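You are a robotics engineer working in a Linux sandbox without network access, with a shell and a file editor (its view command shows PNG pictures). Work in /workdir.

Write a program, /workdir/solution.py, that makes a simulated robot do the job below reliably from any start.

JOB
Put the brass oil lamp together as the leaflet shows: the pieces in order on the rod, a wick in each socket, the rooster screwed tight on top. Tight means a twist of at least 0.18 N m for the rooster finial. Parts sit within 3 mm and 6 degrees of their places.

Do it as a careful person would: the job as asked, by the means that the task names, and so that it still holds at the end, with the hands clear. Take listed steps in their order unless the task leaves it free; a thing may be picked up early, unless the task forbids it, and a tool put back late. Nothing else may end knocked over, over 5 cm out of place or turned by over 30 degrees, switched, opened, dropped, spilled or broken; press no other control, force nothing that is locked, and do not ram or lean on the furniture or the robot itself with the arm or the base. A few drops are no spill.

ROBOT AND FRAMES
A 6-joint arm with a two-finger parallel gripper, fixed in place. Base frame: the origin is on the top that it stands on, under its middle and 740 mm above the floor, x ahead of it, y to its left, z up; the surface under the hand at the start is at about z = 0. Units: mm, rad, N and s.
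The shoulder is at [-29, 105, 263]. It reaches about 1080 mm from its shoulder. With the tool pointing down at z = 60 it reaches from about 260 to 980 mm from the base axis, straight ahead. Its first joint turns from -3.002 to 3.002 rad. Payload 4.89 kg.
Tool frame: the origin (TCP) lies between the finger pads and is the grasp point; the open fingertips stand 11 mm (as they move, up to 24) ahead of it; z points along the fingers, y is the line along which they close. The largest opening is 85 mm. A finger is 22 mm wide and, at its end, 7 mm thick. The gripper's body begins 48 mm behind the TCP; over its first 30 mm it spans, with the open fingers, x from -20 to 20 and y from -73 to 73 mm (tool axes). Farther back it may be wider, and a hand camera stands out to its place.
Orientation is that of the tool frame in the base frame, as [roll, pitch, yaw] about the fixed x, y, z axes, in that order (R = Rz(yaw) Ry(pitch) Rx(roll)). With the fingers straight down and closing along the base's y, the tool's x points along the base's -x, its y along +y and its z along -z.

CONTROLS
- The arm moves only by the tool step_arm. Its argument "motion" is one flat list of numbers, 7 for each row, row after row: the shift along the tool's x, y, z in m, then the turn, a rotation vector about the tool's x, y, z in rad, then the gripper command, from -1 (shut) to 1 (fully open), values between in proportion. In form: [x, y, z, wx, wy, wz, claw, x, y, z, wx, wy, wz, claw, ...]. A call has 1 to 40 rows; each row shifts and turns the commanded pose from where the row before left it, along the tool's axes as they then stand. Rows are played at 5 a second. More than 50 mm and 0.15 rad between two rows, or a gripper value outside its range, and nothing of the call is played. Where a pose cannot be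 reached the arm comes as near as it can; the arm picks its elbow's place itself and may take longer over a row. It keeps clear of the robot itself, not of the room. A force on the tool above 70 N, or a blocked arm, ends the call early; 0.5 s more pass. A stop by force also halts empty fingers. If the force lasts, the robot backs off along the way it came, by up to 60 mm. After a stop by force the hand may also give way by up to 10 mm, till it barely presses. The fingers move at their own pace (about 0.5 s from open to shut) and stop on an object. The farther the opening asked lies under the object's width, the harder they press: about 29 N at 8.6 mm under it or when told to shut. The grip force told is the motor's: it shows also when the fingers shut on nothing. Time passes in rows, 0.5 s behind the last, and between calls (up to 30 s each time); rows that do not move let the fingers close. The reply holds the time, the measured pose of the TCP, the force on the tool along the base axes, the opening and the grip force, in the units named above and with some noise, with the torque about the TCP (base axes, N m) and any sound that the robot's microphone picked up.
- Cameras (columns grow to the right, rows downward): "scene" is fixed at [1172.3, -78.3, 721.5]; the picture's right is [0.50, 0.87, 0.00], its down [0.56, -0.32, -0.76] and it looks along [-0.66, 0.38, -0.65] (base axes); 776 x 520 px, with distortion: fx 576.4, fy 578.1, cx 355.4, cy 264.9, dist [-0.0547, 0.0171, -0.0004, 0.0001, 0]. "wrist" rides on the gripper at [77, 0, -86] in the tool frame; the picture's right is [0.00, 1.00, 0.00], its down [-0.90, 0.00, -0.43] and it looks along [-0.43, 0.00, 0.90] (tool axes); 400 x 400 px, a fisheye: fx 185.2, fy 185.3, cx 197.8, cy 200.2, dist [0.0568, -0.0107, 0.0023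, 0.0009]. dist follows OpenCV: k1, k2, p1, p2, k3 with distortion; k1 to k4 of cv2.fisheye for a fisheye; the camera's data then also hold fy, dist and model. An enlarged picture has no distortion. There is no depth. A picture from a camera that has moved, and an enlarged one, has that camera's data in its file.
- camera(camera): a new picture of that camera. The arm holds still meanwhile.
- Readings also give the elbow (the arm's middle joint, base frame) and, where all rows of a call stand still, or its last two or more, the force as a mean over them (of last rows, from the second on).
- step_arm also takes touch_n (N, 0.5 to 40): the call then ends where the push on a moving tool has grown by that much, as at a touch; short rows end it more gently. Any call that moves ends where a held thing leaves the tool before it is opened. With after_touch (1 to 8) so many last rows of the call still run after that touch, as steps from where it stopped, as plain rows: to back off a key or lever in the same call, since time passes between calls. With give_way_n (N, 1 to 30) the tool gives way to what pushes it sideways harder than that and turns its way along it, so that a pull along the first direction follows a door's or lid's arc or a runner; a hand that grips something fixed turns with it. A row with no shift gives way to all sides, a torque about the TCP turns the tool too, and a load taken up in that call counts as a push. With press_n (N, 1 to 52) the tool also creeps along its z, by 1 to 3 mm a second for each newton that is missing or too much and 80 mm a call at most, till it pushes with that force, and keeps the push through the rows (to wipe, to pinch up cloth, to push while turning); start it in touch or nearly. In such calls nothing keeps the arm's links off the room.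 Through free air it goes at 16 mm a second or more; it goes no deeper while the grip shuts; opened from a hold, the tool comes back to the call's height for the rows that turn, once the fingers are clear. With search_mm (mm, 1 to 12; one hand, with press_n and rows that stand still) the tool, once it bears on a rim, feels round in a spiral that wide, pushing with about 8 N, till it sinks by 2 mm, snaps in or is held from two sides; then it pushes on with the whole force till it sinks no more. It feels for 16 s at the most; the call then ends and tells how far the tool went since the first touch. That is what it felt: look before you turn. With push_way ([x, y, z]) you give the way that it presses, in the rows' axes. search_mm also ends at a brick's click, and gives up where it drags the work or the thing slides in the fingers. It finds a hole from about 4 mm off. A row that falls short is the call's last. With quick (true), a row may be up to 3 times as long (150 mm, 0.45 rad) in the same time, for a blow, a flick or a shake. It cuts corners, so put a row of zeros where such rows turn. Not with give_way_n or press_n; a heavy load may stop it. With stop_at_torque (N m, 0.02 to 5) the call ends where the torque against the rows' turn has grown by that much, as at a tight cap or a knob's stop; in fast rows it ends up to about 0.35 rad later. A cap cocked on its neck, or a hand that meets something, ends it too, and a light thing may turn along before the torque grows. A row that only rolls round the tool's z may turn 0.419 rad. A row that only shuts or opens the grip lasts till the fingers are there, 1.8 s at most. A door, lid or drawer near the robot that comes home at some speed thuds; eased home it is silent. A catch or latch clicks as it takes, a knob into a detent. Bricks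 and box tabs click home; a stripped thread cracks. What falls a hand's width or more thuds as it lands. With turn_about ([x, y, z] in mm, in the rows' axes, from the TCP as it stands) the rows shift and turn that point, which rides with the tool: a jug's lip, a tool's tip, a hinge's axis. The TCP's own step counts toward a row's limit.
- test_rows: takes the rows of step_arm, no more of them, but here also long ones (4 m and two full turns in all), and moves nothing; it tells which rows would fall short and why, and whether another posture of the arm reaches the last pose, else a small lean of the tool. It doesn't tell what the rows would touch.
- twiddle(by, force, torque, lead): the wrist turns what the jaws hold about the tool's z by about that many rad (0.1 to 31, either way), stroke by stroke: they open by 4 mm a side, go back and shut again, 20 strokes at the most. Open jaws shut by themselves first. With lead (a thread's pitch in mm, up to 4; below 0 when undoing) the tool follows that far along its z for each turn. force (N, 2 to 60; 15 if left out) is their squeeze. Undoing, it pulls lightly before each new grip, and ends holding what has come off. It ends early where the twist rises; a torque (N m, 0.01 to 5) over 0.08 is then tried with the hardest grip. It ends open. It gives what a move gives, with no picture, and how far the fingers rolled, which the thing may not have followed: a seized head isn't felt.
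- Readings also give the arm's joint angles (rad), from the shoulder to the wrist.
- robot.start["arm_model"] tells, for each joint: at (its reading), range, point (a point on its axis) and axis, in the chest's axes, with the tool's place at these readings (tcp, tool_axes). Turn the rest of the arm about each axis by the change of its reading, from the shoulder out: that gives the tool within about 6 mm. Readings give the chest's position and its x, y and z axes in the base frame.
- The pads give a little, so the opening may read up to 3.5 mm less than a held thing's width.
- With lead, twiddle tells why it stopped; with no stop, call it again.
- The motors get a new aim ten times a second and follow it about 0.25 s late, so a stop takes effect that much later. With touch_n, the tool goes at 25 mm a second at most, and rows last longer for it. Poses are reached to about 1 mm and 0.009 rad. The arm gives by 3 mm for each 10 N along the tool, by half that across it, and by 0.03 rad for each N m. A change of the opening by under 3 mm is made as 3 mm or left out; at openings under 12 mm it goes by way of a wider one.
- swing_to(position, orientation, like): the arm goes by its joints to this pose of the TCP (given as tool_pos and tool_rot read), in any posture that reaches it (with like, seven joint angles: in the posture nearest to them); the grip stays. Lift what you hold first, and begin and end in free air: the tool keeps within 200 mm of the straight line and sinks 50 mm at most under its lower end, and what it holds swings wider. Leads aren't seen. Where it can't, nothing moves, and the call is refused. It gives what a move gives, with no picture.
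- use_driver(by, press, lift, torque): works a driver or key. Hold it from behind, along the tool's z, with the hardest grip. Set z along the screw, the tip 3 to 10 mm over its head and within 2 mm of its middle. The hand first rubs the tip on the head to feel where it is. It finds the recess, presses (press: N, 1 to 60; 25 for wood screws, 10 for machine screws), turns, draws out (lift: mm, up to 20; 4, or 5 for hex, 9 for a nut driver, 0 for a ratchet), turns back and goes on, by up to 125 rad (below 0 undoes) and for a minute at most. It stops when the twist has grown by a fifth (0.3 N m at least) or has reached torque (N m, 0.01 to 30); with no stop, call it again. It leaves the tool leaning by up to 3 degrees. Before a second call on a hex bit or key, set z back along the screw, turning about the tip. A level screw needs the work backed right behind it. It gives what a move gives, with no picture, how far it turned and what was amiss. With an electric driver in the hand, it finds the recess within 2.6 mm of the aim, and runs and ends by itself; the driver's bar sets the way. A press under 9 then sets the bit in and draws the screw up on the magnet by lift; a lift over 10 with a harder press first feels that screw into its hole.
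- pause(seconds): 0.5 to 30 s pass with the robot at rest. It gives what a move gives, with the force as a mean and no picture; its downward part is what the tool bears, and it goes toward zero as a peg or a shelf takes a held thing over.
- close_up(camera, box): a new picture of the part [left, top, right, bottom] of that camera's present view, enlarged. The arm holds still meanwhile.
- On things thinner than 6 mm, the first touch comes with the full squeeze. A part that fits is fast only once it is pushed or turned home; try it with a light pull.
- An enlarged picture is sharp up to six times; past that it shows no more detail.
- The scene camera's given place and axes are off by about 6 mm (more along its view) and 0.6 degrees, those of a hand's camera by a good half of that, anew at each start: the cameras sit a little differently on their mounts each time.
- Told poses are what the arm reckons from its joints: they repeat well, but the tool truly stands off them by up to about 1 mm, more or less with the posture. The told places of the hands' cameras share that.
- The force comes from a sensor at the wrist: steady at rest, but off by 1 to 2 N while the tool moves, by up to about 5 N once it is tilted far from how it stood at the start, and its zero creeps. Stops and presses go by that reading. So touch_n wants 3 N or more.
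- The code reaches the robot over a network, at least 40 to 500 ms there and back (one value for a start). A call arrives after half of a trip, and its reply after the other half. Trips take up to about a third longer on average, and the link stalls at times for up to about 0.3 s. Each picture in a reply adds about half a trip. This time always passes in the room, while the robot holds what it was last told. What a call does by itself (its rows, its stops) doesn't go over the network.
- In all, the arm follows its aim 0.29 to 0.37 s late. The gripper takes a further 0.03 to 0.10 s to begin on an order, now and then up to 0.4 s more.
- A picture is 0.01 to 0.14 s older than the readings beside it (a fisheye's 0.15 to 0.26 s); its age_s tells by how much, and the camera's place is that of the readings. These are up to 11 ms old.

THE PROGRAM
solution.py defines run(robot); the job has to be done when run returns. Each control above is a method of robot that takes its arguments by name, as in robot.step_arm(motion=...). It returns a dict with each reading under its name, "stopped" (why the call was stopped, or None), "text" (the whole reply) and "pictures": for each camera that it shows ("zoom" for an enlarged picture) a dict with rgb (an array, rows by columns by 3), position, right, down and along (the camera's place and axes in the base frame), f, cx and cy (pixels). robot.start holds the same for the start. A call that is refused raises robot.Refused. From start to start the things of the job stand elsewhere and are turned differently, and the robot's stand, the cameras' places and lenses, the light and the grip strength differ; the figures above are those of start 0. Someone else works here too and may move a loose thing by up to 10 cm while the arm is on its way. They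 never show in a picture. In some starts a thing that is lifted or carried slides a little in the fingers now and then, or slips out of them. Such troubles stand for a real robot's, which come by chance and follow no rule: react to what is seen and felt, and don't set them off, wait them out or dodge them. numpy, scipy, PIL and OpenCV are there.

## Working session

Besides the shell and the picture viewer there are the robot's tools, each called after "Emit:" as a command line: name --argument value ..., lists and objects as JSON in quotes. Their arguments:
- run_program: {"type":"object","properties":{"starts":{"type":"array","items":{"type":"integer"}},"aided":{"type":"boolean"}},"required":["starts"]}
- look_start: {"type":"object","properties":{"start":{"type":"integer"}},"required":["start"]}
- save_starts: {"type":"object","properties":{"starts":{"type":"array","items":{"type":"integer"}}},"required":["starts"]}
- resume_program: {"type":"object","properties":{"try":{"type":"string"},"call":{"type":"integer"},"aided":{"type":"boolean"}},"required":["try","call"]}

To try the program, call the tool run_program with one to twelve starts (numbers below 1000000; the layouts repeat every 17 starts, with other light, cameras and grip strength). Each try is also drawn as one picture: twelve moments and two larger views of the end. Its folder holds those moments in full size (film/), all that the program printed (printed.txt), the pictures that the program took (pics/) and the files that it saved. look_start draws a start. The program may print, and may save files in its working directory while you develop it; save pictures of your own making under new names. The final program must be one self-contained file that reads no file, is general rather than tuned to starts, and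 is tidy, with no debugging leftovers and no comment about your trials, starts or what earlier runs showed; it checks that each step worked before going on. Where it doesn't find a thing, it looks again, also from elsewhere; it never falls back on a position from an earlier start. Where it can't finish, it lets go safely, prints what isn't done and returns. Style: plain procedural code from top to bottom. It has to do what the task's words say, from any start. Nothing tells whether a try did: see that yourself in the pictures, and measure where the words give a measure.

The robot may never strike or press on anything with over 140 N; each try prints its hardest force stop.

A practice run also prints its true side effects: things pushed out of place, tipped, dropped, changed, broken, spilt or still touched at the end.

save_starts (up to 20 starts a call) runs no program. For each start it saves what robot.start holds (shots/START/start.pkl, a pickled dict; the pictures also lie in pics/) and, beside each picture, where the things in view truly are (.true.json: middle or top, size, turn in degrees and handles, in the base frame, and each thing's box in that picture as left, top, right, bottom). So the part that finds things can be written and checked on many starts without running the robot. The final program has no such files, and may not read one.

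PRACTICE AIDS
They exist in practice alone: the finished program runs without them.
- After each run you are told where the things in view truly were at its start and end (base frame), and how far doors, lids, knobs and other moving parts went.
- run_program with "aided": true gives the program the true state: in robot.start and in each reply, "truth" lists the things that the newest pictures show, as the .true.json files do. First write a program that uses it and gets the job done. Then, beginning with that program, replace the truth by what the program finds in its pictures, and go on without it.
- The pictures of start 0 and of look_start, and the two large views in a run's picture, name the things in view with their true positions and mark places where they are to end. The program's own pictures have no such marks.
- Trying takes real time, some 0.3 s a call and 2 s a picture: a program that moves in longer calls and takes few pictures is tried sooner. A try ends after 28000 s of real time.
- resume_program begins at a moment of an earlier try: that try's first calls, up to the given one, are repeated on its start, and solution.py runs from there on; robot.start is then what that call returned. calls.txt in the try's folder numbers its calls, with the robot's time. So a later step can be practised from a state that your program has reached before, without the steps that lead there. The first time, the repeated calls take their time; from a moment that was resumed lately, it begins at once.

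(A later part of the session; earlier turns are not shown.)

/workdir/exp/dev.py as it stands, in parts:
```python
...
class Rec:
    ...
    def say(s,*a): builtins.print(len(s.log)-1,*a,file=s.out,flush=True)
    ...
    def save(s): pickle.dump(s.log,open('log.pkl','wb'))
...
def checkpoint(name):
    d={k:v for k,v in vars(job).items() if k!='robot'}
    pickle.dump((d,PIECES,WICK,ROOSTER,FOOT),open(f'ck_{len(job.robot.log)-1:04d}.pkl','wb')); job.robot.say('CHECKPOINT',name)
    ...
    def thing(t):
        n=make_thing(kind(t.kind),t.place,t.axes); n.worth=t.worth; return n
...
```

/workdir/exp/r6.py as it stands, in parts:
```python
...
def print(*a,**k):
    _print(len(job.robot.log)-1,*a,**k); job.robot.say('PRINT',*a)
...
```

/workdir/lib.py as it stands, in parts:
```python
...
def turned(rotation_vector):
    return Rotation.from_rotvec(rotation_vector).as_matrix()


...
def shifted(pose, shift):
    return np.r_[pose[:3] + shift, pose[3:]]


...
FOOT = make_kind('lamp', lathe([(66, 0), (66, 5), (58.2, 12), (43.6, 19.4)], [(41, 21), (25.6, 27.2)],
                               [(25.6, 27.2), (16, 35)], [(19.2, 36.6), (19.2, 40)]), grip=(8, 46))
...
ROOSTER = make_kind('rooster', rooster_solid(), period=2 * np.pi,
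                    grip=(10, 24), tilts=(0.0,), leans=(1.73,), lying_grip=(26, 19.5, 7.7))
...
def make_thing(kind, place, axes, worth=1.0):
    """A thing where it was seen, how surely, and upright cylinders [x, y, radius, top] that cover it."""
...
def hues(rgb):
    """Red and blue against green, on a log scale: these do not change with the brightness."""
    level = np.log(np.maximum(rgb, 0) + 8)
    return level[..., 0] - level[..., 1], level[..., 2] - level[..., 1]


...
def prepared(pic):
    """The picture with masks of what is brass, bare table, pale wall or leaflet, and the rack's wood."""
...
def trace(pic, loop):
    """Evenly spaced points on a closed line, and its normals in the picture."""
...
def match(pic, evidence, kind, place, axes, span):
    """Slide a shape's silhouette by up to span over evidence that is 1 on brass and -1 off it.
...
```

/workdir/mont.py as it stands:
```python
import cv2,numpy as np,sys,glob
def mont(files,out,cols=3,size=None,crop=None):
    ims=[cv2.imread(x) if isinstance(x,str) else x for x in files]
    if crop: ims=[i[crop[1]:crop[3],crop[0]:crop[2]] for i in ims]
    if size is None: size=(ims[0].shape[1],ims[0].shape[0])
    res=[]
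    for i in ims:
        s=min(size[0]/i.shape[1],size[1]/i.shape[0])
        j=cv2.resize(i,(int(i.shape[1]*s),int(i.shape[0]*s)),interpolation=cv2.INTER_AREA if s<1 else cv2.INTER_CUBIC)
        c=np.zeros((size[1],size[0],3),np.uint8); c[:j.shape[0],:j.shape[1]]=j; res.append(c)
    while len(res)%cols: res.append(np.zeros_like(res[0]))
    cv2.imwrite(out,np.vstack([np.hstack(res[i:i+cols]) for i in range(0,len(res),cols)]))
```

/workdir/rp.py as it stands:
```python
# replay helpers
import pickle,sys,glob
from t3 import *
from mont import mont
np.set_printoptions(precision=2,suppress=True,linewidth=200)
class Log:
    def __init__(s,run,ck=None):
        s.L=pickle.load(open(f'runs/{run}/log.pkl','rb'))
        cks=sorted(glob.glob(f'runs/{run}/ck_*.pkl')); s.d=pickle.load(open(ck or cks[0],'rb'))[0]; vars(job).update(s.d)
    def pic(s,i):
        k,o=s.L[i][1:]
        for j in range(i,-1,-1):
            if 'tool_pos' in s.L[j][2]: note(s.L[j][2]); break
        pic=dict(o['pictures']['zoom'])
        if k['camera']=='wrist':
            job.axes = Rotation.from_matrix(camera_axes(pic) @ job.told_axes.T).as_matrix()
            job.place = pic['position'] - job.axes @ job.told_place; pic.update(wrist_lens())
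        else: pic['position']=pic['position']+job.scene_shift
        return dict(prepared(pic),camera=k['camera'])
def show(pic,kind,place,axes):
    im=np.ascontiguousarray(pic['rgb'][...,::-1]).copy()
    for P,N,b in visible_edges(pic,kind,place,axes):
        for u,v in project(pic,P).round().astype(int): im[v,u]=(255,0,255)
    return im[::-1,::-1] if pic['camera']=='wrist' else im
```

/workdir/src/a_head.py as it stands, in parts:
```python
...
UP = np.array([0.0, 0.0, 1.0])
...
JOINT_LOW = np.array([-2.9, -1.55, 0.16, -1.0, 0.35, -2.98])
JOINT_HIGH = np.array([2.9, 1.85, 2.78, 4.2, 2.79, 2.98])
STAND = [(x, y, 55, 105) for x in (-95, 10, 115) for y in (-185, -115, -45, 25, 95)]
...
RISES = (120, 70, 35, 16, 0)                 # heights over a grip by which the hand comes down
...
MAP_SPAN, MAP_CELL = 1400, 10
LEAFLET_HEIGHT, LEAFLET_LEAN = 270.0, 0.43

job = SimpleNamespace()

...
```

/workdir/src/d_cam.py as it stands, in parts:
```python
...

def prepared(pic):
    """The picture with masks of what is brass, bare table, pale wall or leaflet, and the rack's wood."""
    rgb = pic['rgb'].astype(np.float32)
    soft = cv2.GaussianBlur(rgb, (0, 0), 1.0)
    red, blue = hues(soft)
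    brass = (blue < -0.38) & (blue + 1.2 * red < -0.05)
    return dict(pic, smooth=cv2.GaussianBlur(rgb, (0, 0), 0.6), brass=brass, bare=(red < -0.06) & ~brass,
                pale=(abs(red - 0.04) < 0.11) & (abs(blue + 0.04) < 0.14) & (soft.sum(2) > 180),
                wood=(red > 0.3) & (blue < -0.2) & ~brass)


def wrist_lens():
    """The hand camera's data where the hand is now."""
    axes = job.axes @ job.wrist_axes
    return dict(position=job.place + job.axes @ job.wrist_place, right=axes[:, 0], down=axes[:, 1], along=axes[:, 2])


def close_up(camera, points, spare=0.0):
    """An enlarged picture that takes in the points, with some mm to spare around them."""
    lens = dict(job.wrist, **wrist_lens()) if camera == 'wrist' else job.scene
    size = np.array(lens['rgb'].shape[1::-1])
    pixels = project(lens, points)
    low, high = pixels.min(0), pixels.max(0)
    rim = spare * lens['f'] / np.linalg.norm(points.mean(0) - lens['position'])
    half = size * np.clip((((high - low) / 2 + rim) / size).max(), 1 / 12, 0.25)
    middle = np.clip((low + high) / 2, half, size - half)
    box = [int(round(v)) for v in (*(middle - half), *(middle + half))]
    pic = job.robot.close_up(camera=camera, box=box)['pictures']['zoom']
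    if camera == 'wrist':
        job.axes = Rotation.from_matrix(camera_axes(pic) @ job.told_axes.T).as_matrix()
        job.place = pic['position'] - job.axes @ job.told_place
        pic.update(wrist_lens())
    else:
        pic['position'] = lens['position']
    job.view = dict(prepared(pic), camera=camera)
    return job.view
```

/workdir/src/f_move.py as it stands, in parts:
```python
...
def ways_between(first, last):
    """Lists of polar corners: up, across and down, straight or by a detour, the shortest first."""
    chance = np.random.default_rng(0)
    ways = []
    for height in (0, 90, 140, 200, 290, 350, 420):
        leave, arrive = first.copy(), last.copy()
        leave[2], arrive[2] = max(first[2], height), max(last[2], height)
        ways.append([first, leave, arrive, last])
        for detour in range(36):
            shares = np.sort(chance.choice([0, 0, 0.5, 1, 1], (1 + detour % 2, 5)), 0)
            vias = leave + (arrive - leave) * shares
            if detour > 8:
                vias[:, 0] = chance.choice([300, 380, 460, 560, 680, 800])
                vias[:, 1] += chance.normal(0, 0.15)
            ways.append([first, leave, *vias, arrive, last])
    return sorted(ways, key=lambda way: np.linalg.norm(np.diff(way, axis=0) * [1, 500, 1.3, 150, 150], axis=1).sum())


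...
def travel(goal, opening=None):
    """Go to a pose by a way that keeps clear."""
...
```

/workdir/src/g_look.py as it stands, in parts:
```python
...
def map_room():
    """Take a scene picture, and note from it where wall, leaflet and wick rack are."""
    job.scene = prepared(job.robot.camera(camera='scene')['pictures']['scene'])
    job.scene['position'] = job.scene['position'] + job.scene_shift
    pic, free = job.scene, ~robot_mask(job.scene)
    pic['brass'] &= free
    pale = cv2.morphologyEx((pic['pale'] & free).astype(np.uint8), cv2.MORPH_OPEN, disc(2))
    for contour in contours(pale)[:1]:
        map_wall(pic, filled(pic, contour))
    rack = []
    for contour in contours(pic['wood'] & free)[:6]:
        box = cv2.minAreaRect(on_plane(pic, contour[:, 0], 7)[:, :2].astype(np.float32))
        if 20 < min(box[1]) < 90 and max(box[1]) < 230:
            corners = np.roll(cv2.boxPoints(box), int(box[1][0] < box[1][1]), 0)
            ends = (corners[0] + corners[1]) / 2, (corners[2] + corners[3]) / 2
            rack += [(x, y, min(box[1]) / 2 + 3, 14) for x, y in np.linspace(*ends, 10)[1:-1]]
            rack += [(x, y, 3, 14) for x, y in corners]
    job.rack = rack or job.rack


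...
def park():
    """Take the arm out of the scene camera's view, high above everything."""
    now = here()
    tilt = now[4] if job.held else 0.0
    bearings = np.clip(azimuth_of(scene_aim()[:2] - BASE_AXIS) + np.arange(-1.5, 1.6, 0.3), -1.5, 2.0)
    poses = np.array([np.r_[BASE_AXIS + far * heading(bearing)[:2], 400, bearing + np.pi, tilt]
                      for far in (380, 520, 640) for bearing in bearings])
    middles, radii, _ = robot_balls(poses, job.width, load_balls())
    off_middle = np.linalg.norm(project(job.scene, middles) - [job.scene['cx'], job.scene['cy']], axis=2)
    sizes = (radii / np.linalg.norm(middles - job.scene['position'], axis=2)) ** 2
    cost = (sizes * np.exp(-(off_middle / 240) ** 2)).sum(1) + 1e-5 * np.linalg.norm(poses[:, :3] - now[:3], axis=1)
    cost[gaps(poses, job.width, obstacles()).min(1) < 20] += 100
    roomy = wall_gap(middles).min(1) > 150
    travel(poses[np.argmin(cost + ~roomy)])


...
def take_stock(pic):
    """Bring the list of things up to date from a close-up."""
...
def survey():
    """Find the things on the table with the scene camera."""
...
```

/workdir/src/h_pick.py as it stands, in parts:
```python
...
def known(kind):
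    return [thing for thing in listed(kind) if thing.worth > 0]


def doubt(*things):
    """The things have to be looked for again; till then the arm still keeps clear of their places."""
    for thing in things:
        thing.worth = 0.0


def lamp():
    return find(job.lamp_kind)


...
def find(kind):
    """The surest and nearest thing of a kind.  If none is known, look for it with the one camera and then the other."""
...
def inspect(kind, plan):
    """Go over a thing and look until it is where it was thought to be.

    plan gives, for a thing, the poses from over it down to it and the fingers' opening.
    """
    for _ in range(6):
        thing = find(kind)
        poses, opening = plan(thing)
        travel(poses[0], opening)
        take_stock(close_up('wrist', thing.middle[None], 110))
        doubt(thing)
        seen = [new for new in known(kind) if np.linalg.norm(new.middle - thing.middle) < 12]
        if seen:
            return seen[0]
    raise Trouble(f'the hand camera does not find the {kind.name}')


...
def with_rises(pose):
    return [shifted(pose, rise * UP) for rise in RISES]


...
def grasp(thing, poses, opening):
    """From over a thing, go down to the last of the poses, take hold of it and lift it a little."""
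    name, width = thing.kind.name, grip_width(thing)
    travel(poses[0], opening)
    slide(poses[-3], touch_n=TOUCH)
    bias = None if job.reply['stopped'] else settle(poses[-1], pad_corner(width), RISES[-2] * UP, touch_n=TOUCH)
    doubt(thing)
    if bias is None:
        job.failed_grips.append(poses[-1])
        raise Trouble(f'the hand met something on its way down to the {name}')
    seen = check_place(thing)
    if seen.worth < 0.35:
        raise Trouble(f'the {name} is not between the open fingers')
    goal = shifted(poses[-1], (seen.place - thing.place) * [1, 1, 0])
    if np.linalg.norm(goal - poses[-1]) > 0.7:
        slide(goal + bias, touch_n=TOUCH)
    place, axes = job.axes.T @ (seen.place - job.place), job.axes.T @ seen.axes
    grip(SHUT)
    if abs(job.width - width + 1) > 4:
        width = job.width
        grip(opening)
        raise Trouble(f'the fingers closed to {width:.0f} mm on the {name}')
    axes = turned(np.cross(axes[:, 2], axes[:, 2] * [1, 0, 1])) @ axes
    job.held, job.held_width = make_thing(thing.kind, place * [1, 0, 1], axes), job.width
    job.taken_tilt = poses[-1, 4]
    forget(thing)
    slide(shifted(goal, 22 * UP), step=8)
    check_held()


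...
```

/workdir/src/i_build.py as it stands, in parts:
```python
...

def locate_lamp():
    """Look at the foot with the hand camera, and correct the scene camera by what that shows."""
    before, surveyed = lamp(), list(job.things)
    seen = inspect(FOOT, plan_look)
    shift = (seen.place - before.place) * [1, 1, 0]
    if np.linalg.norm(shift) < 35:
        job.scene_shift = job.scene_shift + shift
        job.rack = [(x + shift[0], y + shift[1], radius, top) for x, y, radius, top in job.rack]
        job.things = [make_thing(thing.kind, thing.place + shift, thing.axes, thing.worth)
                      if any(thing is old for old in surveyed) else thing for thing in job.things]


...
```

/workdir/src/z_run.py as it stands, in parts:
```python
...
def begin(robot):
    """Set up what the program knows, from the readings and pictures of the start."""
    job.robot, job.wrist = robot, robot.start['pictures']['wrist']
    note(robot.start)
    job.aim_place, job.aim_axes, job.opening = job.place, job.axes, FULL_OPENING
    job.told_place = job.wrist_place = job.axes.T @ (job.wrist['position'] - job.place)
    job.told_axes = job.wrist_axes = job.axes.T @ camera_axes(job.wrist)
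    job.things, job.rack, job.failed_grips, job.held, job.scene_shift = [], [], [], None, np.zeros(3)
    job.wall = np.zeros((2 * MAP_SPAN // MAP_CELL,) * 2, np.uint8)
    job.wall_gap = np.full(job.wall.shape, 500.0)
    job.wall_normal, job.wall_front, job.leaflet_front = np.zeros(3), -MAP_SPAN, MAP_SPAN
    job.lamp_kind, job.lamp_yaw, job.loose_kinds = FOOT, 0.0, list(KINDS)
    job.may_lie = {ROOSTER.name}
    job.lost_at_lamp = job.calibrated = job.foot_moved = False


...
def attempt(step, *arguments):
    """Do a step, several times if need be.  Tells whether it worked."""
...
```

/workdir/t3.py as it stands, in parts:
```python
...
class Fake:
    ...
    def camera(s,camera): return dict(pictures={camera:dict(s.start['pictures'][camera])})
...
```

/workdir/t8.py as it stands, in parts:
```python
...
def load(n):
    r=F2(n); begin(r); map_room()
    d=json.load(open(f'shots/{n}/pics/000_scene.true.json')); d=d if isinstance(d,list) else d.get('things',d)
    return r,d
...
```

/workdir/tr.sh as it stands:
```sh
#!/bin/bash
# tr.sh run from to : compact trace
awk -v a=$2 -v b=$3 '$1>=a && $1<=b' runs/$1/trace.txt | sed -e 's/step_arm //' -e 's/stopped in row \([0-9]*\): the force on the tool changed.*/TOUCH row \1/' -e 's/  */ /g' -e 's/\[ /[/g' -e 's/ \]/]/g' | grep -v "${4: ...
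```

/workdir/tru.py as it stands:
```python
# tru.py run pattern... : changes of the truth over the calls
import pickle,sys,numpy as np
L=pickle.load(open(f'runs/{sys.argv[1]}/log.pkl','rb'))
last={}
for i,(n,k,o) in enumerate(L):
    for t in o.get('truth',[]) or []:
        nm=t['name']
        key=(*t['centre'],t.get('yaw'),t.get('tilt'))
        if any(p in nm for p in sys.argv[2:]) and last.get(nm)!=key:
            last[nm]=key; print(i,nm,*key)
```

```bash
cd /workdir && ./tr.sh 025_start6 346 416 "" 170 | grep -v "settle" | cut -c1-150; python3 tru.py 025_start6 "rooster" | head -8; ls runs/025_start6 | grep -E "fit_0(358|372|41)"
```

```text
346 lower<set_on_stack t 670.1 n 8 [160.8 540. 236.] err [0.5 0.6 2.5] F [0.8 1.4 2.3] T [-0.07 0.17 0.12] w 34.1 
347 grip<let_go t 672.2 n 2 [160.8 540. 236.] err [0.5 0.6 2.5] F [1. 1.6 -0.8] T [-0.13 0.11 0.11] w 46.1 
348 let_go<lower t 674.4 n 6 [156.4 513.4 271.6] err [0.3 0.6 0.1] F [1.4 1.4 -1.4] T [-0.09 0.18 0.15] w 46.3 
349 fit check_place<seen_on_rod cone bead [161.56 549.71 207.55] d [0.01 1.14 -1.45] turn [0. 0. 0.] share 0.62
349 share seen_on_rod<set_on_stack brass 1.0
349 CHECKPOINT start_rooster 
350 travel<inspect t 680.2 n 21 [541.2 718.3 148.7] err [0.9 -0.2 -0.1] F [0.9 1.9 -0.4] T [-0.14 0.06 -0.11] w 42.5 
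351 rec wrist rooster [551.2 725. 12.7] 0.59
352 travel<grasp t 682.4 n 3 [542.7 723.6 148.7] err [0.9 -0.1 -0.1] F [0.8 1.6 -0.7] T [-0.16 0.05 -0.12] w 42.5 
353 grasp<pick_up t 687.2 n 5 [542.5 723.6 63.7] err [0.7 -0.1 -0.1] F [-0. 1.3 0.2] T [-0.17 0.06 -0.13] w 42.0 
358 fit check_place<grasp rooster [566.57 728.15 14.99] d [-0.36 -0.4 -0.27] turn [-0. 0. 0.] share 0.34
358 fit check_place<grasp rooster [568.93 729.18 15.18] d [-1. 0.63 -0.08] turn [-0. -0. 0.7] share 0.18
358 fit check_place<grasp rooster [568.54 731.26 15.26] d [0.11 0.12 0.] turn [-0. 0. -0.4] share 0.13
358 fit check_place<grasp rooster [566.19 730.55 15.24] d [0.76 -0.6 -0.02] turn [-0. -0. 0.1] share 0.17
358 fit check_place<grasp rooster [566.26 728.01 15.11] d [2.34 -0.54 -0.15] turn [-0. 0. -0.1] share 0.33
358 fit check_place<grasp rooster [565.92 725.62 15.21] d [0.49 -0.33 -0.04] turn [-0. 0. -1.1] share 0.21
358 fit check_place<grasp rooster [568.31 725.97 15.19] d [-0.12 0.02 -0.07] turn [0. -0. -0.6] share 0.16
358 PRINT Trouble: the rooster is not between the open fingers.
359 recover<attempt t 699.0 n 9 [541.5 723.3 88.8] err [-0.9 -0.2 -0.] F [0.5 1. -0.7] T [-0.1 0.03 -0.08] w 42.5 
360 travel<park t 706.2 n 31 [576. -45.2 398.3] err [-2.1 -0.6 -1.7] F [-0.2 0.5 0.1] T [-0.1 0.01 0.] w 42.5 
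362 rec scene lamp [161.1 549.2 115.1] 0.51
363 rec scene rooster [551.8 720.8 12.7] 0.49
364 travel<inspect t 715.7 n 31 [541.3 718.8 149.5] err [-1.1 -0.7 0.7] F [1. 1.5 -0.1] T [-0.12 0.13 -0.1] w 42.5 
365 rec wrist rooster [551.6 725. 12.7] 0.65
366 travel<grasp t 717.9 n 3 [540.8 722.8 149.2] err [-1.4 -0.9 0.4] F [0.6 0.6 -0.2] T [-0.05 0.09 -0.04] w 42.5 
367 grasp<pick_up t 722.7 n 5 [541.3 723.3 64.5] err [-0.9 -0.4 0.7] F [0.4 0.7 -1.1] T [-0.07 -0.07 -0.06] w 42.0 
372 fit check_place<grasp rooster [566.82 728.32 14.86] d [-0.5 -0.36 -0.39] turn [-0. 0. -0.4] share 0.34
372 fit check_place<grasp rooster [569.78 729.21 15.13] d [-0.54 0.53 -0.12] turn [0. 0. 0.5] share 0.17
372 fit check_place<grasp rooster [569.31 731.04 15.25] d [0.49 -0.24 -0.] turn [-0. -0. -0.5] share 0.11
372 fit check_place<grasp rooster [566.16 730.39 15.23] d [0.35 -0.89 -0.02] turn [0. 0. -0.4] share 0.16
372 fit check_place<grasp rooster [566.4 728.09 15.03] d [2.09 -0.59 -0.23] turn [0. 0. -0.] share 0.3
372 fit check_place<grasp rooster [566.49 725.82 15.19] d [0.67 -0.26 -0.06] turn [-0. -0. -1.5] share 0.25
372 fit check_place<grasp rooster [568.37 726.18 15.21] d [-0.45 0.1 -0.04] turn [0. -0. -0.2] share 0.14
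372 PRINT Trouble: the rooster is not between the open fingers.
373 recover<attempt t 734.3 n 9 [541.4 723.7 89.] err [0.1 0.1 -0.1] F [0.8 1.5 -0.8] T [-0.16 0.06 -0.15] w 42.5 
374 travel<park t 741.7 n 32 [576. -47. 403.2] err [-1.7 1.5 3.2] F [-0.1 0.6 -0.1] T [-0.11 0.05 0.01] w 42.5 
376 rec scene lamp [161.1 549.1 115.1] 0.49
377 rec scene rooster [551.7 720.8 12.7] 0.47
378 travel<inspect t 751.2 n 31 [541.6 719.9 149.2] err [-0.6 0.4 0.4] F [0.3 1.6 -0.3] T [-0.12 0.03 -0.1] w 42.5 
379 rec wrist rooster [551.4 725.5 12.7] 0.61
380 travel<grasp t 753.5 n 3 [541.4 723.7 149.1] err [-0.6 -0.5 0.3] F [1. 1.2 0.3] T [-0.12 0.2 -0.08] w 42.5 
381 grasp<pick_up t 758.4 n 5 [541.6 723.6 64.4] err [-0.4 -0.6 0.6] F [0.6 1.6 0.] T [-0.19 0.1 -0.14] w 42.0 
386 fit check_place<grasp rooster [566.87 728.5 14.96] d [-0.22 -0.67 -0.28] turn [0. 0. -0.1] share 0.3
386 fit check_place<grasp rooster [569.82 729.32 15.08] d [-0.27 0.14 -0.16] turn [-0. 0. 0.4] share 0.22
386 fit check_place<grasp rooster [569.14 732.25 15.26] d [0.55 0.48 0.02] turn [-0. -0. 0.5] share 0.14
386 fit check_place<grasp rooster [565.67 730.22 15.33] d [0.08 -1.55 0.09] turn [-0. 0. -0.9] share 0.19
386 fit check_place<grasp rooster [565.81 729.22 15.27] d [1.72 0.04 0.03] turn [0. 0. -0.3] share 0.24
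386 fit check_place<grasp rooster [565.76 726.72 15.17] d [0.17 0.14 -0.07] turn [-0. -0. -1.3] share 0.32
386 fit check_place<grasp rooster [568.27 726.9 15.19] d [-0.32 0.32 -0.05] turn [0. 0. 0.3] share 0.15
386 PRINT Trouble: the rooster is not between the open fingers.
387 recover<attempt t 769.9 n 9 [542.2 724. 89.] err [0.3 -0.7 0.7] F [0.4 0.5 -0.8] T [-0.03 -0.01 -0.06] w 42.5 
388 travel<park t 777.4 n 32 [576.3 -49.1 401.4] err [-1.4 -0.6 1.4] F [-0.4 0.9 -0.1] T [-0.19 0. -0.01] w 42.5 
390 rec scene lamp [161.1 549.1 115.1] 0.49
391 rec scene rooster [551.7 720.8 12.7] 0.44
392 travel<inspect t 786.8 n 31 [542.1 719. 149.3] err [-0.1 -0.5 0.5] F [1. 1.4 0.1] T [-0.1 0.09 -0.07] w 42.5 
393 rec wrist rooster [551.5 724.9 12.7] 0.63
394 travel<grasp t 789.0 n 3 [541.8 723.3 149.5] err [-0.3 -0.3 0.7] F [1.3 1.6 0.1] T [-0.2 0.19 -0.15] w 42.5 
395 grasp<pick_up t 793.8 n 5 [541.7 723.2 64.1] err [-0.4 -0.4 0.3] F [0.7 0.8 -0.5] T [-0.08 0.08 -0.05] w 42.0 
400 fit check_place<grasp rooster [566.41 728.06 14.91] d [-0.76 -0.57 -0.33] turn [-0. -0. -0.4] share 0.32
400 fit check_place<grasp rooster [569.66 729.13 15.21] d [-0.52 0.5 -0.03] turn [0. -0. 0.5] share 0.18
400 fit check_place<grasp rooster [568.35 731.31 15.2] d [-0.33 0.09 -0.04] turn [0. 0. -0.1] share 0.12
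400 fit check_place<grasp rooster [566.03 730.55 15.17] d [0.35 -0.67 -0.07] turn [-0. -0. 0.3] share 0.2
400 fit check_place<grasp rooster [565.97 727.87 15.08] d [1.79 -0.76 -0.16] turn [-0. 0. -0.] share 0.31
400 fit check_place<grasp rooster [565.49 725.09 15.21] d [-0.18 -0.94 -0.04] turn [-0. -0. -1.5] share 0.21
400 fit check_place<grasp rooster [568.19 726.05 15.29] d [-0.49 0.02 0.05] turn [-0. 0. -0.1] share 0.14
400 PRINT Trouble: the rooster is not between the open fingers.
401 recover<attempt t 805.3 n 9 [542.2 723.3 88.4] err [0. -0.1 0.5] F [0.8 1.2 -1.3] T [-0.12 0.01 -0.12] w 42.5 
402 travel<park t 812.8 n 32 [575.7 -49.9 397.1] err [-2. -1.4 -2.9] F [-0.2 0.6 -0.3] T [-0.16 0.09 0.] w 42.5 
404 rec scene lamp [161.1 549.1 115.1] 0.5
405 rec scene rooster [551.7 720.8 12.7] 0.46
406 travel<inspect t 822.3 n 31 [542. 719.4 149.2] err [-0.3 -0.1 0.4] F [1.3 1.7 -0.1] T [-0.14 0.22 -0.1] w 42.5 
407 rec wrist rooster [551.4 725.1 12.7] 0.64
408 travel<grasp t 824.6 n 3 [542. 723.4 149.4] err [0. -0.3 0.6] F [1. 1.4 -1.2] T [-0.12 0.05 -0.11] w 42.5 
409 grasp<pick_up t 829.4 n 5 [541.8 724.1 64.2] err [-0.2 0.4 0.4] F [0.3 1.6 -0.5] T [-0.15 0.05 -0.13] w 42.5 
414 fit check_place<grasp rooster [567.15 728.59 14.84] d [0.06 -0.13 -0.4] turn [0. -0. -0.3] share 0.38
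414 fit check_place<grasp rooster [569.44 729.46 15.09] d [-0.66 0.74 -0.15] turn [0. 0. 1.] share 0.22
414 fit check_place<grasp rooster [568.82 731.06 15.24] d [0.22 -0.25 0.] turn [-0. -0. -0.7] share 0.13
414 fit check_place<grasp rooster [566.47 730.76 15.24] d [0.87 -0.55 -0.] turn [-0. 0. 0.3] share 0.18
414 fit check_place<grasp rooster [566.72 728.34 15.] d [2.62 -0.38 -0.24] turn [-0. 0. -0.1] share 0.33
414 fit check_place<grasp rooster [565.95 725.69 15.2] d [0.36 -0.43 -0.04] turn [-0. 0. -1.2] share 0.24
414 fit check_place<grasp rooster [569.01 726.26 15.22] d [0.41 0.14 -0.02] turn [-0. 0. -0.1] share 0.12
415 grip<grasp t 838.7 n 2 [542. 724.1 29.4] err [0.4 0.4 0.6] F [0.9 1.5 0.4] T [-0.14 0.12 -0.12] w 25.7 
416 grasp<pick_up t 840.7 n 5 [542.2 724. 50.8] err [0.2 0.4 0.] F [0.4 0.7 -2.] T [-0.07 0.02 -0.07] w 25.7 
0 rooster finial 538.0 724.0 10.0 -79.0 99
415 rooster finial 537.0 726.0 10.0 -80.0 99
416 rooster finial 537.0 726.0 31.0 -80.0 99
418 rooster finial 518.0 599.0 104.0 31.0 1
419 rooster finial 518.0 599.0 68.0 31.0 1
421 rooster finial 518.0 599.0 45.0 31.0 1
422 rooster finial 518.0 599.0 32.0 31.0 1
423 rooster finial 519.0 600.0 32.0 31.0 0
fit_0358_1.5.jpg
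fit_0358_3.jpg
fit_0372_1.5.jpg
fit_0372_3.jpg
fit_0414_1.5.jpg
fit_0414_3.jpg
fit_0417_1.2.jpg
fit_0417_2.jpg
fit_0417_4.jpg
fit_0417_6.jpg
```

```bash
cd /workdir && python3 - <<'EOF'
from mont import mont
d='runs/025_start6/'
mont([d+f for f in ('fit_0358_3.jpg','fit_0414_3.jpg','fit_0417_1.2.jpg')]+['runs/025_start15/fit_0350_1.2.jpg','runs/025_start15/fit_0360_3.jpg','runs/025_start15/fit_0361_5.jpg'],'v/a.png',3)
EOF
grep -h "check_place<grasp" runs/025_*/trace.txt runs/023_*/trace.txt | awk '{print $1, $4, $5, $NF}' | awk '{k=FILENAME $1 $2; if(!(k in m)||$NF>m[k]){m[k]=$NF; n[k]=$2}} END{for(k in m) print n[k], m[k]}' | sort | awk '{a[$1]=a[$1]" "$2} END{for(k in a) print k, a[k]}'
```

```text
wick  0.65 0.7 0.71 0.71 0.71 0.71 0.72 0.72 0.73 0.73 0.74 0.74 0.74 0.74 0.75 0.75 0.75 0.75 0.75 0.76 0.77 0.77 0.77 0.78 0.78 0.78 0.79 0.79 0.8 0.8 0.8 0.81 0.81 0.81 0.81 0.82 0.82 0.82 0.82 0.83 0.83 0.83 0.84 0.87
waisted  0.76 0.76 0.78 0.82 0.83 0.83 0.83 0.84 0.84 0.87 0.87 0.87 0.89
small  0.67 0.72 0.73 0.73 0.73 0.73 0.74 0.75 0.76 0.76 0.79
rooster  0.32 0.34 0.34 0.38 0.51 0.53 0.55 0.55 0.59 0.59 0.6 0.6 0.6 0.61 0.61 0.62 0.62 0.62 0.63 0.63 0.64 0.65 0.66 0.66 0.67 0.67 0.68 0.78 0.81 0.84 0.88
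flat  0.17 0.82 0.86 0.86 0.88 0.89 0.89 0.89
tall  0.73 0.74 0.81 0.83 0.87 0.89 0.92
ball  0.82 0.83 0.84 0.89 0.89 0.92 0.93 0.97
large  0.29 0.61 0.62 0.63 0.63 0.64 0.66 0.67 0.67
cone  0.09 0.84 0.84 0.87 0.87 0.9 0.9 0.92 0.92 0.94 0.95
```

View /workdir/v/a.png

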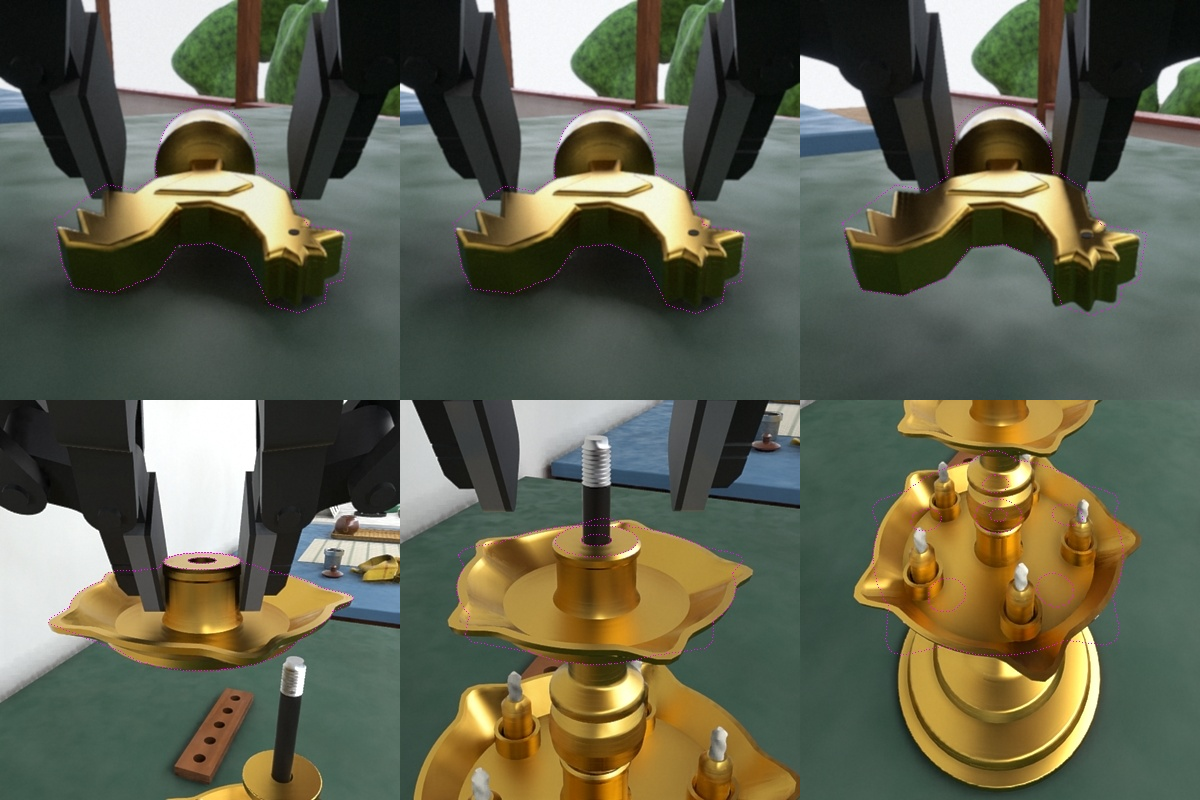

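```bash
cd /workdir && python3 - <<'EOF'
import glob,re,collections
import numpy as np
for key in ('check_held','check_place<seen_on_rod','check_place<locate_dish','check_place<wick_stands'):
    D=collections.defaultdict(dict)
    for f in glob.glob('runs/02[35]_*/trace.txt'):
        for l in open(f):
            m=re.match(r'(\d+)\s+fit (\S+) (.+?) \[.*share (\S+)',l)
            if m and m[2].startswith(key):
                k=(f[5:16],int(m[1])); D[m[3]][k]=max(D[m[3]].get(k,0),float(m[4]))
    print(key)
    for n,d in D.items():
        s=sorted(d.items(),key=lambda x:x[1]); print('  ',n,len(s),'median',np.median([v for _,v in s]),[(k[0][2:].strip('/t'),k[1],v) for k,v in s[:5]])
print(sorted(float(l.split()[-1]) for f in glob.glob('runs/02[35]_*/trace.txt') for l in open(f) if 'share wick_stands' in l))
print(sorted(float(l.split()[-1]) for f in glob.glob('runs/02[35]_*/trace.txt') for l in open(f) if 'share seen_on_rod' in l)[:20])
EOF
cat > /tmp/q.py <<'EOF'
import sys; sys.path.insert(0,'/workdir')
from rp import *
for run in sorted(glob.glob('runs/025_*')):
    L=pickle.load(open(run+'/log.pkl','rb')); H=[]
    for i,(name,k,o) in enumerate(L):
        if name=='close_up' and k['camera']=='wrist':
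            p=o['pictures']['zoom']; soft=cv2.GaussianBlur(p['rgb'].astype(np.float32),(0,0),1.0); red,blue=hues(soft)
            t=(red<-0.13)&(blue<-0.02)&(blue>-0.35)
            b=prepared(p)['bare']
            if t.mean()>0.3: H.append((np.median(red[t]),np.median(blue[t]),p['along'][2],(blue[b]<-0.07).mean()))
    H=np.array(H); print(run,len(H),'first',H[:3,:2].ravel(),'red',np.percentile(H[:,0],[5,50,95]),'blue',np.percentile(H[:,1],[5,50,95]),'own',np.percentile(H[:,3],[5,50,95]))
EOF
python3 /tmp/q.py
```

```text
check_held
   tall baluster 36 median 0.855 [('5_start5', 37, 0.76), ('5_start5', 42, 0.76), ('5_start15', 58, 0.78), ('5_start11', 38, 0.78), ('5_start9', 33, 0.79)]
   flat collar 33 median 0.89 [('3_start1', 80, 0.83), ('5_start9', 63, 0.84), ('5_start5', 66, 0.84), ('5_start2', 60, 0.85), ('3_start1', 78, 0.87)]
   large dish 37 median 0.65 [('5_start6', 88, 0.58), ('5_start6', 95, 0.62), ('3_start0', 88, 0.63), ('3_start0', 90, 0.63), ('3_start0', 95, 0.63)]
   wick 108 median 0.705 [('3_start1', 161, 0.56), ('5_start5', 196, 0.56), ('5_start5', 246, 0.56), ('3_start2', 198, 0.58), ('5_start9', 222, 0.59)]
   ball bead 30 median 0.88 [('5_start6', 242, 0.74), ('3_start0', 248, 0.8), ('5_start7', 245, 0.81), ('3_start1', 266, 0.82), ('3_start0', 243, 0.83)]
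   waisted baluster 34 median 0.8 [('5_start2', 293, 0.62), ('3_start2', 277, 0.65), ('3_start2', 282, 0.65), ('5_start5', 303, 0.68), ('5_start2', 300, 0.72)]
   small dish 32 median 0.76 [('5_start7', 310, 0.69), ('5_start7', 305, 0.71), ('5_start8', 300, 0.72), ('5_start8', 313, 0.72), ('5_start8', 318, 0.72)]
   cone bead 27 median 0.88 [('5_start7', 333, 0.77), ('3_start1', 350, 0.8), ('5_start6', 339, 0.83), ('5_start8', 361, 0.84), ('5_start6', 332, 0.84)]
   rooster 55 median 0.6 [('3_start2', 523, 0.37), ('3_start0', 364, 0.44), ('5_start8', 410, 0.44), ('5_start7', 362, 0.48), ('5_start8', 389, 0.49)]
check_place<seen_on_rod
   tall baluster 12 median 0.62 [('5_start8', 46, 0.59), ('5_start6', 45, 0.59), ('5_start7', 46, 0.59), ('5_start5', 52, 0.61), ('3_start15', 47, 0.61)]
   flat collar 11 median 0.7 [('5_start2', 77, 0.65), ('3_start2', 77, 0.66), ('5_start6', 75, 0.67), ('5_start8', 75, 0.68), ('5_start9', 80, 0.7)]
   large dish 11 median 0.69 [('5_start7', 108, 0.6), ('5_start8', 104, 0.63), ('5_start15', 144, 0.64), ('5_start6', 106, 0.64), ('5_start2', 107, 0.65)]
   ball bead 10 median 0.685 [('5_start6', 259, 0.63), ('3_start0', 258, 0.65), ('5_start2', 280, 0.67), ('5_start9', 261, 0.68), ('5_start7', 262, 0.68)]
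   waisted baluster 10 median 0.73 [('5_start5', 318, 0.7), ('3_start1', 306, 0.71), ('3_start2', 293, 0.72), ('5_start6', 289, 0.72), ('5_start2', 310, 0.73)]
   small dish 10 median 0.76 [('3_start2', 323, 0.63), ('5_start2', 340, 0.66), ('5_start8', 329, 0.71), ('5_start5', 347, 0.73), ('3_start1', 335, 0.76)]
   cone bead 37 median 0.6 [('3_start2', 501, 0.13), ('3_start2', 426, 0.16), ('3_start2', 435, 0.16), ('3_start2', 510, 0.19), ('3_start2', 519, 0.19)]
check_place<locate_dish
   large dish 64 median 0.69 [('5_start6', 319, 0.47), ('5_start2', 341, 0.58), ('3_start2', 324, 0.58), ('5_start6', 196, 0.6), ('5_start6', 221, 0.6)]
check_place<wick_stands
   wick 54 median 0.41 [('3_start2', 132, 0.31), ('5_start6', 204, 0.33), ('5_start6', 131, 0.34), ('5_start6', 229, 0.34), ('5_start9', 135, 0.36)]
[1.0, 1.0, 1.0, 1.0, 1.0, 1.0, 1.0, 1.0, 1.0, 1.0, 1.0, 1.0, 1.0, 1.0, 1.0, 1.0, 1.0, 1.0, 1.0, 1.0, 1.0, 1.0, 1.0, 1.0, 1.0, 1.0, 1.0, 1.0, 1.0, 1.0, 1.0, 1.0, 1.0, 1.0, 1.0, 1.0, 1.0, 1.0, 1.0, 1.0, 1.0, 1.0, 1.0, 1.0, 1.0, 1.0, 1.0, 1.0, 1.0, 1.0, 1.0, 1.0, 1.0, 1.0]
[0.0, 0.1, 0.1, 0.8, 0.8, 1.0, 1.0, 1.0, 1.0, 1.0, 1.0, 1.0, 1.0, 1.0, 1.0, 1.0, 1.0, 1.0, 1.0, 1.0]
runs/025_start11 9 first [-0.27 -0.15 -0.28 -0.15 -0.24 -0.14] red [-0.27 -0.24 -0.2 ] blue [-0.16 -0.15 -0.12] own [0.82 1.   1.  ]
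runs/025_start15 64 first [-0.28 -0.14 -0.23 -0.11 -0.16 -0.07] red [-0.29 -0.26 -0.16] blue [-0.14 -0.13 -0.07] own [0.54 0.96 1.  ]
runs/025_start2 84 first [-0.33 -0.11 -0.32 -0.11 -0.31 -0.1 ] red [-0.33 -0.31 -0.22] blue [-0.11 -0.1  -0.06] own [0.14 0.76 0.99]
runs/025_start5 63 first [-0.24 -0.16 -0.25 -0.16 -0.22 -0.15] red [-0.26 -0.24 -0.18] blue [-0.17 -0.16 -0.13] own [0.81 1.   1.  ]
runs/025_start6 74 first [-0.28 -0.13 -0.26 -0.12 -0.18 -0.09] red [-0.29 -0.26 -0.19] blue [-0.14 -0.12 -0.09] own [0.61 0.94 1.  ]
runs/025_start7 70 first [-0.25 -0.18 -0.25 -0.18 -0.26 -0.18] red [-0.26 -0.24 -0.19] blue [-0.18 -0.17 -0.15] own [0.91 1.   1.  ]
runs/025_start8 68 first [-0.26 -0.17 -0.27 -0.18 -0.24 -0.16] red [-0.29 -0.26 -0.15] blue [-0.18 -0.17 -0.12] own [0.84 1.   1.  ]
runs/025_start9 75 first [-0.28 -0.13 -0.28 -0.13 -0.3  -0.14] red [-0.29 -0.27 -0.19] blue [-0.13 -0.13 -0.09] own [0.69 0.98 1.  ]
```

```bash
cd /workdir && python3 - <<'EOF'
def sub(path, old, new, n=1):
    s=open(path).read(); assert s.count(old)>=1, (path, old); s=s.replace(old,new) if n==0 else s.replace(old,new,n); open(path,'w').write(s)
sub('src/a_head.py', "JOINT_HIGH = np.array([2.9,", "JOINT_HIGH = np.array([2.1,")
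sub('src/a_head.py', "LEAFLET_HEIGHT, LEAFLET_LEAN = 270.0, 0.43\n", "LEAFLET_HEIGHT, LEAFLET_LEAN = 270.0, 0.43\nTABLE_HUES = np.array([-0.28, -0.145])       # of the green table in white light\n")
sub('src/d_cam.py', '''def prepared(pic):
    """The picture with masks of what is brass, bare table, pale wall or leaflet, and the rack's wood."""
    rgb = pic['rgb'].astype(np.float32)
    soft = cv2.GaussianBlur(rgb, (0, 0), 1.0)
    red, blue = hues(soft)
    brass = (blue < -0.38) & (blue + 1.2 * red < -0.05)
    return dict(pic, smooth=cv2.GaussianBlur(rgb, (0, 0), 0.6), brass=brass, bare=(red < -0.06) & ~brass,
                pale=(abs(red - 0.04) < 0.11) & (abs(blue + 0.04) < 0.14) & (soft.sum(2) > 180),
                wood=(red > 0.3) & (blue < -0.2) & ~brass)
''', '''def balanced(rgb, camera):
    """The picture without the colour cast that the table has shown in this camera so far."""
    red, blue = hues(cv2.blur(rgb, (7, 7)))
    green = (red < -0.13) & (blue < -0.03) & (blue > -0.35) & (red - blue > -0.33)
    if green.mean() > 0.03:
        job.table_hues[camera].append([np.median(red[green]), np.median(blue[green])])
    red_gain, blue_gain = np.exp(TABLE_HUES - np.median(job.table_hues[camera] or [TABLE_HUES], 0))
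    return rgb * np.float32([red_gain, 1, blue_gain])


def prepared(pic, camera):
    """The picture, with its camera's corrected data and with masks.

    These tell what is brass, bare work table, pale wall or leaflet, and the wood of the wick rack.
    """
    rgb = balanced(pic['rgb'].astype(np.float32), camera)
    soft = cv2.GaussianBlur(rgb, (0, 0), 1.0)
    red, blue = hues(soft)
    brass = (blue < -0.38) & (blue + 1.2 * red < -0.05)
    lens = wrist_lens() if camera == 'wrist' else {key: job.scene_turn @ pic[key] for key in ('right', 'down', 'along')}
    return dict(pic, **lens, camera=camera, smooth=cv2.GaussianBlur(rgb, (0, 0), 0.6), brass=brass,
                bare=(red < -0.06) & (blue < (0.1 if camera == 'wrist' else -0.07)) & ~brass,
                pale=(abs(red - 0.03) < 0.11) & (abs(blue + 0.03) < 0.14) & (soft.sum(2) > 180),
                wood=(red > 0.3) & (blue < -0.2) & ~brass)
''')
sub('src/d_cam.py', '''        pic.update(wrist_lens())
    else:
        pic['position'] = lens['position']
    job.view = dict(prepared(pic), camera=camera)
''', '''    job.view = prepared(pic, camera)
''')
sub('src/g_look.py', '''    job.scene = prepared(job.robot.camera(camera='scene')['pictures']['scene'])
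    job.scene['position'] = job.scene['position'] + job.scene_shift
''', '''    job.scene = prepared(job.robot.camera(camera='scene')['pictures']['scene'], 'scene')
''')
sub('src/i_build.py', '''def locate_lamp():
    """Look at the foot with the hand camera, and correct the scene camera by what that shows."""
    before, surveyed = lamp(), list(job.things)
    seen = inspect(FOOT, plan_look)
    shift = (seen.place - before.place) * [1, 1, 0]
    if np.linalg.norm(shift) < 35:
        job.scene_shift = job.scene_shift + shift
        job.rack = [(x + shift[0], y + shift[1], radius, top) for x, y, radius, top in job.rack]
        job.things = [make_thing(thing.kind, thing.place + shift, thing.axes, thing.worth)
                      if any(thing is old for old in surveyed) else thing for thing in job.things]
''', '''def calibrate_scene():
    """Correct the scene camera's aim by where the hand camera sees the foot, and map the room anew."""
    before, after = (foot.middle - job.scene['position'] for foot in (lamp(), inspect(FOOT, plan_look)))
    turn = np.cross(before, after) / (before @ after)
    if np.linalg.norm(turn) < 0.04:
        job.scene_turn = turned(turn) @ job.scene_turn
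    job.things, job.wall = known(FOOT), 0 * job.wall
    map_room()
    survey()
''')
sub('src/z_run.py', "job.things, job.rack, job.failed_grips, job.held, job.scene_shift = [], [], [], None, np.zeros(3)", "job.scene_turn, job.table_hues = np.eye(3), {'scene': [], 'wrist': []}\n    job.things, job.rack, job.failed_grips, job.held = [], [], [], None")
sub('src/z_run.py', "    locate_lamp()\n", "    calibrate_scene()\n")
sub('src/f_move.py', "(0, 90, 140, 200, 290, 350, 420)", "(100, 150, 210, 290, 350, 420)")
sub('src/h_pick.py', "    return [shifted(pose, rise * UP) for rise in RISES]", "    return np.array([shifted(pose, rise * UP) for rise in RISES])")
sub('src/h_pick.py', "    if seen.worth < 0.35:\n", "    if seen.worth < (0.24 if thing.kind is ROOSTER else 0.38):\n")
sub('src/h_pick.py', """        thing = find(kind)
        poses, opening = plan(thing)
        travel(poses[0], opening)
        take_stock(close_up('wrist', thing.middle[None], 110))
        doubt(thing)
""", """        thing = find(kind)
        doubt(thing)
        poses, opening = plan(thing)
        travel(poses[0], opening)
        take_stock(close_up('wrist', thing.middle[None], 110))
""")
sub('src/g_look.py', "np.arange(-1.5, 1.6, 0.3), -1.5, 2.0)", "np.arange(-1.5, 1.6, 0.3), -1.5, 2.0)")
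sub('rp.py', """; pic.update(wrist_lens())
        else: pic['position']=pic['position']+job.scene_shift
        return dict(prepared(pic),camera=k['camera'])""", """
        job.table_hues=getattr(job,'table_hues',{'scene':[],'wrist':[]}); job.scene_turn=getattr(job,'scene_turn',np.eye(3))
        job.view=prepared(pic,k['camera']); return job.view""")
EOF
cat > exp/r8.py <<'EOF'
_run,_attempt,_print=run,attempt,print
def print(*a,**k):
    _print(len(job.robot.log)-1,*a,**k); job.robot.say('PRINT',*a)
NAMES={'oil lamp foot':'lamp','flat lamp collar':'flat collar','large oil dish':'large dish','small oil dish':'small dish','lamp wick':'wick','rooster finial':'rooster'}
def run(robot):
    robot=Rec(robot)
    try:
        begin(robot); ok=attempt(look_round); checkpoint('looked')
        truth={}
        for _,_,o in robot.log:
            for t in o.get('truth',[]): truth[(t['name'],round(t['centre'][0]/5),round(t['centre'][1]/5))]=t
        out=[]; used=set()
        for t in truth.values():
            n=NAMES.get(t['name'],t['name'])
            if 'leaflet' in n or 'rack' in n: continue
            c=np.array(t['centre']); near=min(job.things,key=lambda th:np.linalg.norm(th.middle[:2]-c[:2])); d=np.linalg.norm(near.middle[:2]-c[:2])
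            if d<35: used.add(id(near))
            out.append(f"{n.split()[0]}:{d:.0f}/{near.worth:.1f}" if near.kind.name==n and d<35 else f"{n} MISSED({near.kind.name} {d:.0f})")
        out+=[f'FALSE {th.kind.name} {th.middle.round()} {th.worth:.2f}' for th in job.things if id(th) not in used]
        print(ok,'turn',round(Rotation.from_matrix(job.scene_turn).magnitude(),3),*out)
        for t in truth.values():
            c=np.array(t['centre'])
            if 'leaflet' in t['name']: print('leaflet front',round(job.leaflet_front-c@job.wall_normal),'wall',round(job.wall_front-c@job.wall_normal),job.wall_normal)
            if 'rack' in t['name']: print('rack',(np.mean(job.rack,0)[:2]-c[:2]).round() if job.rack else None,len(job.rack))
    finally: robot.save()
EOF
./build.sh exp/dev.py exp/r8.py
```

```text
1772 solution.py
```

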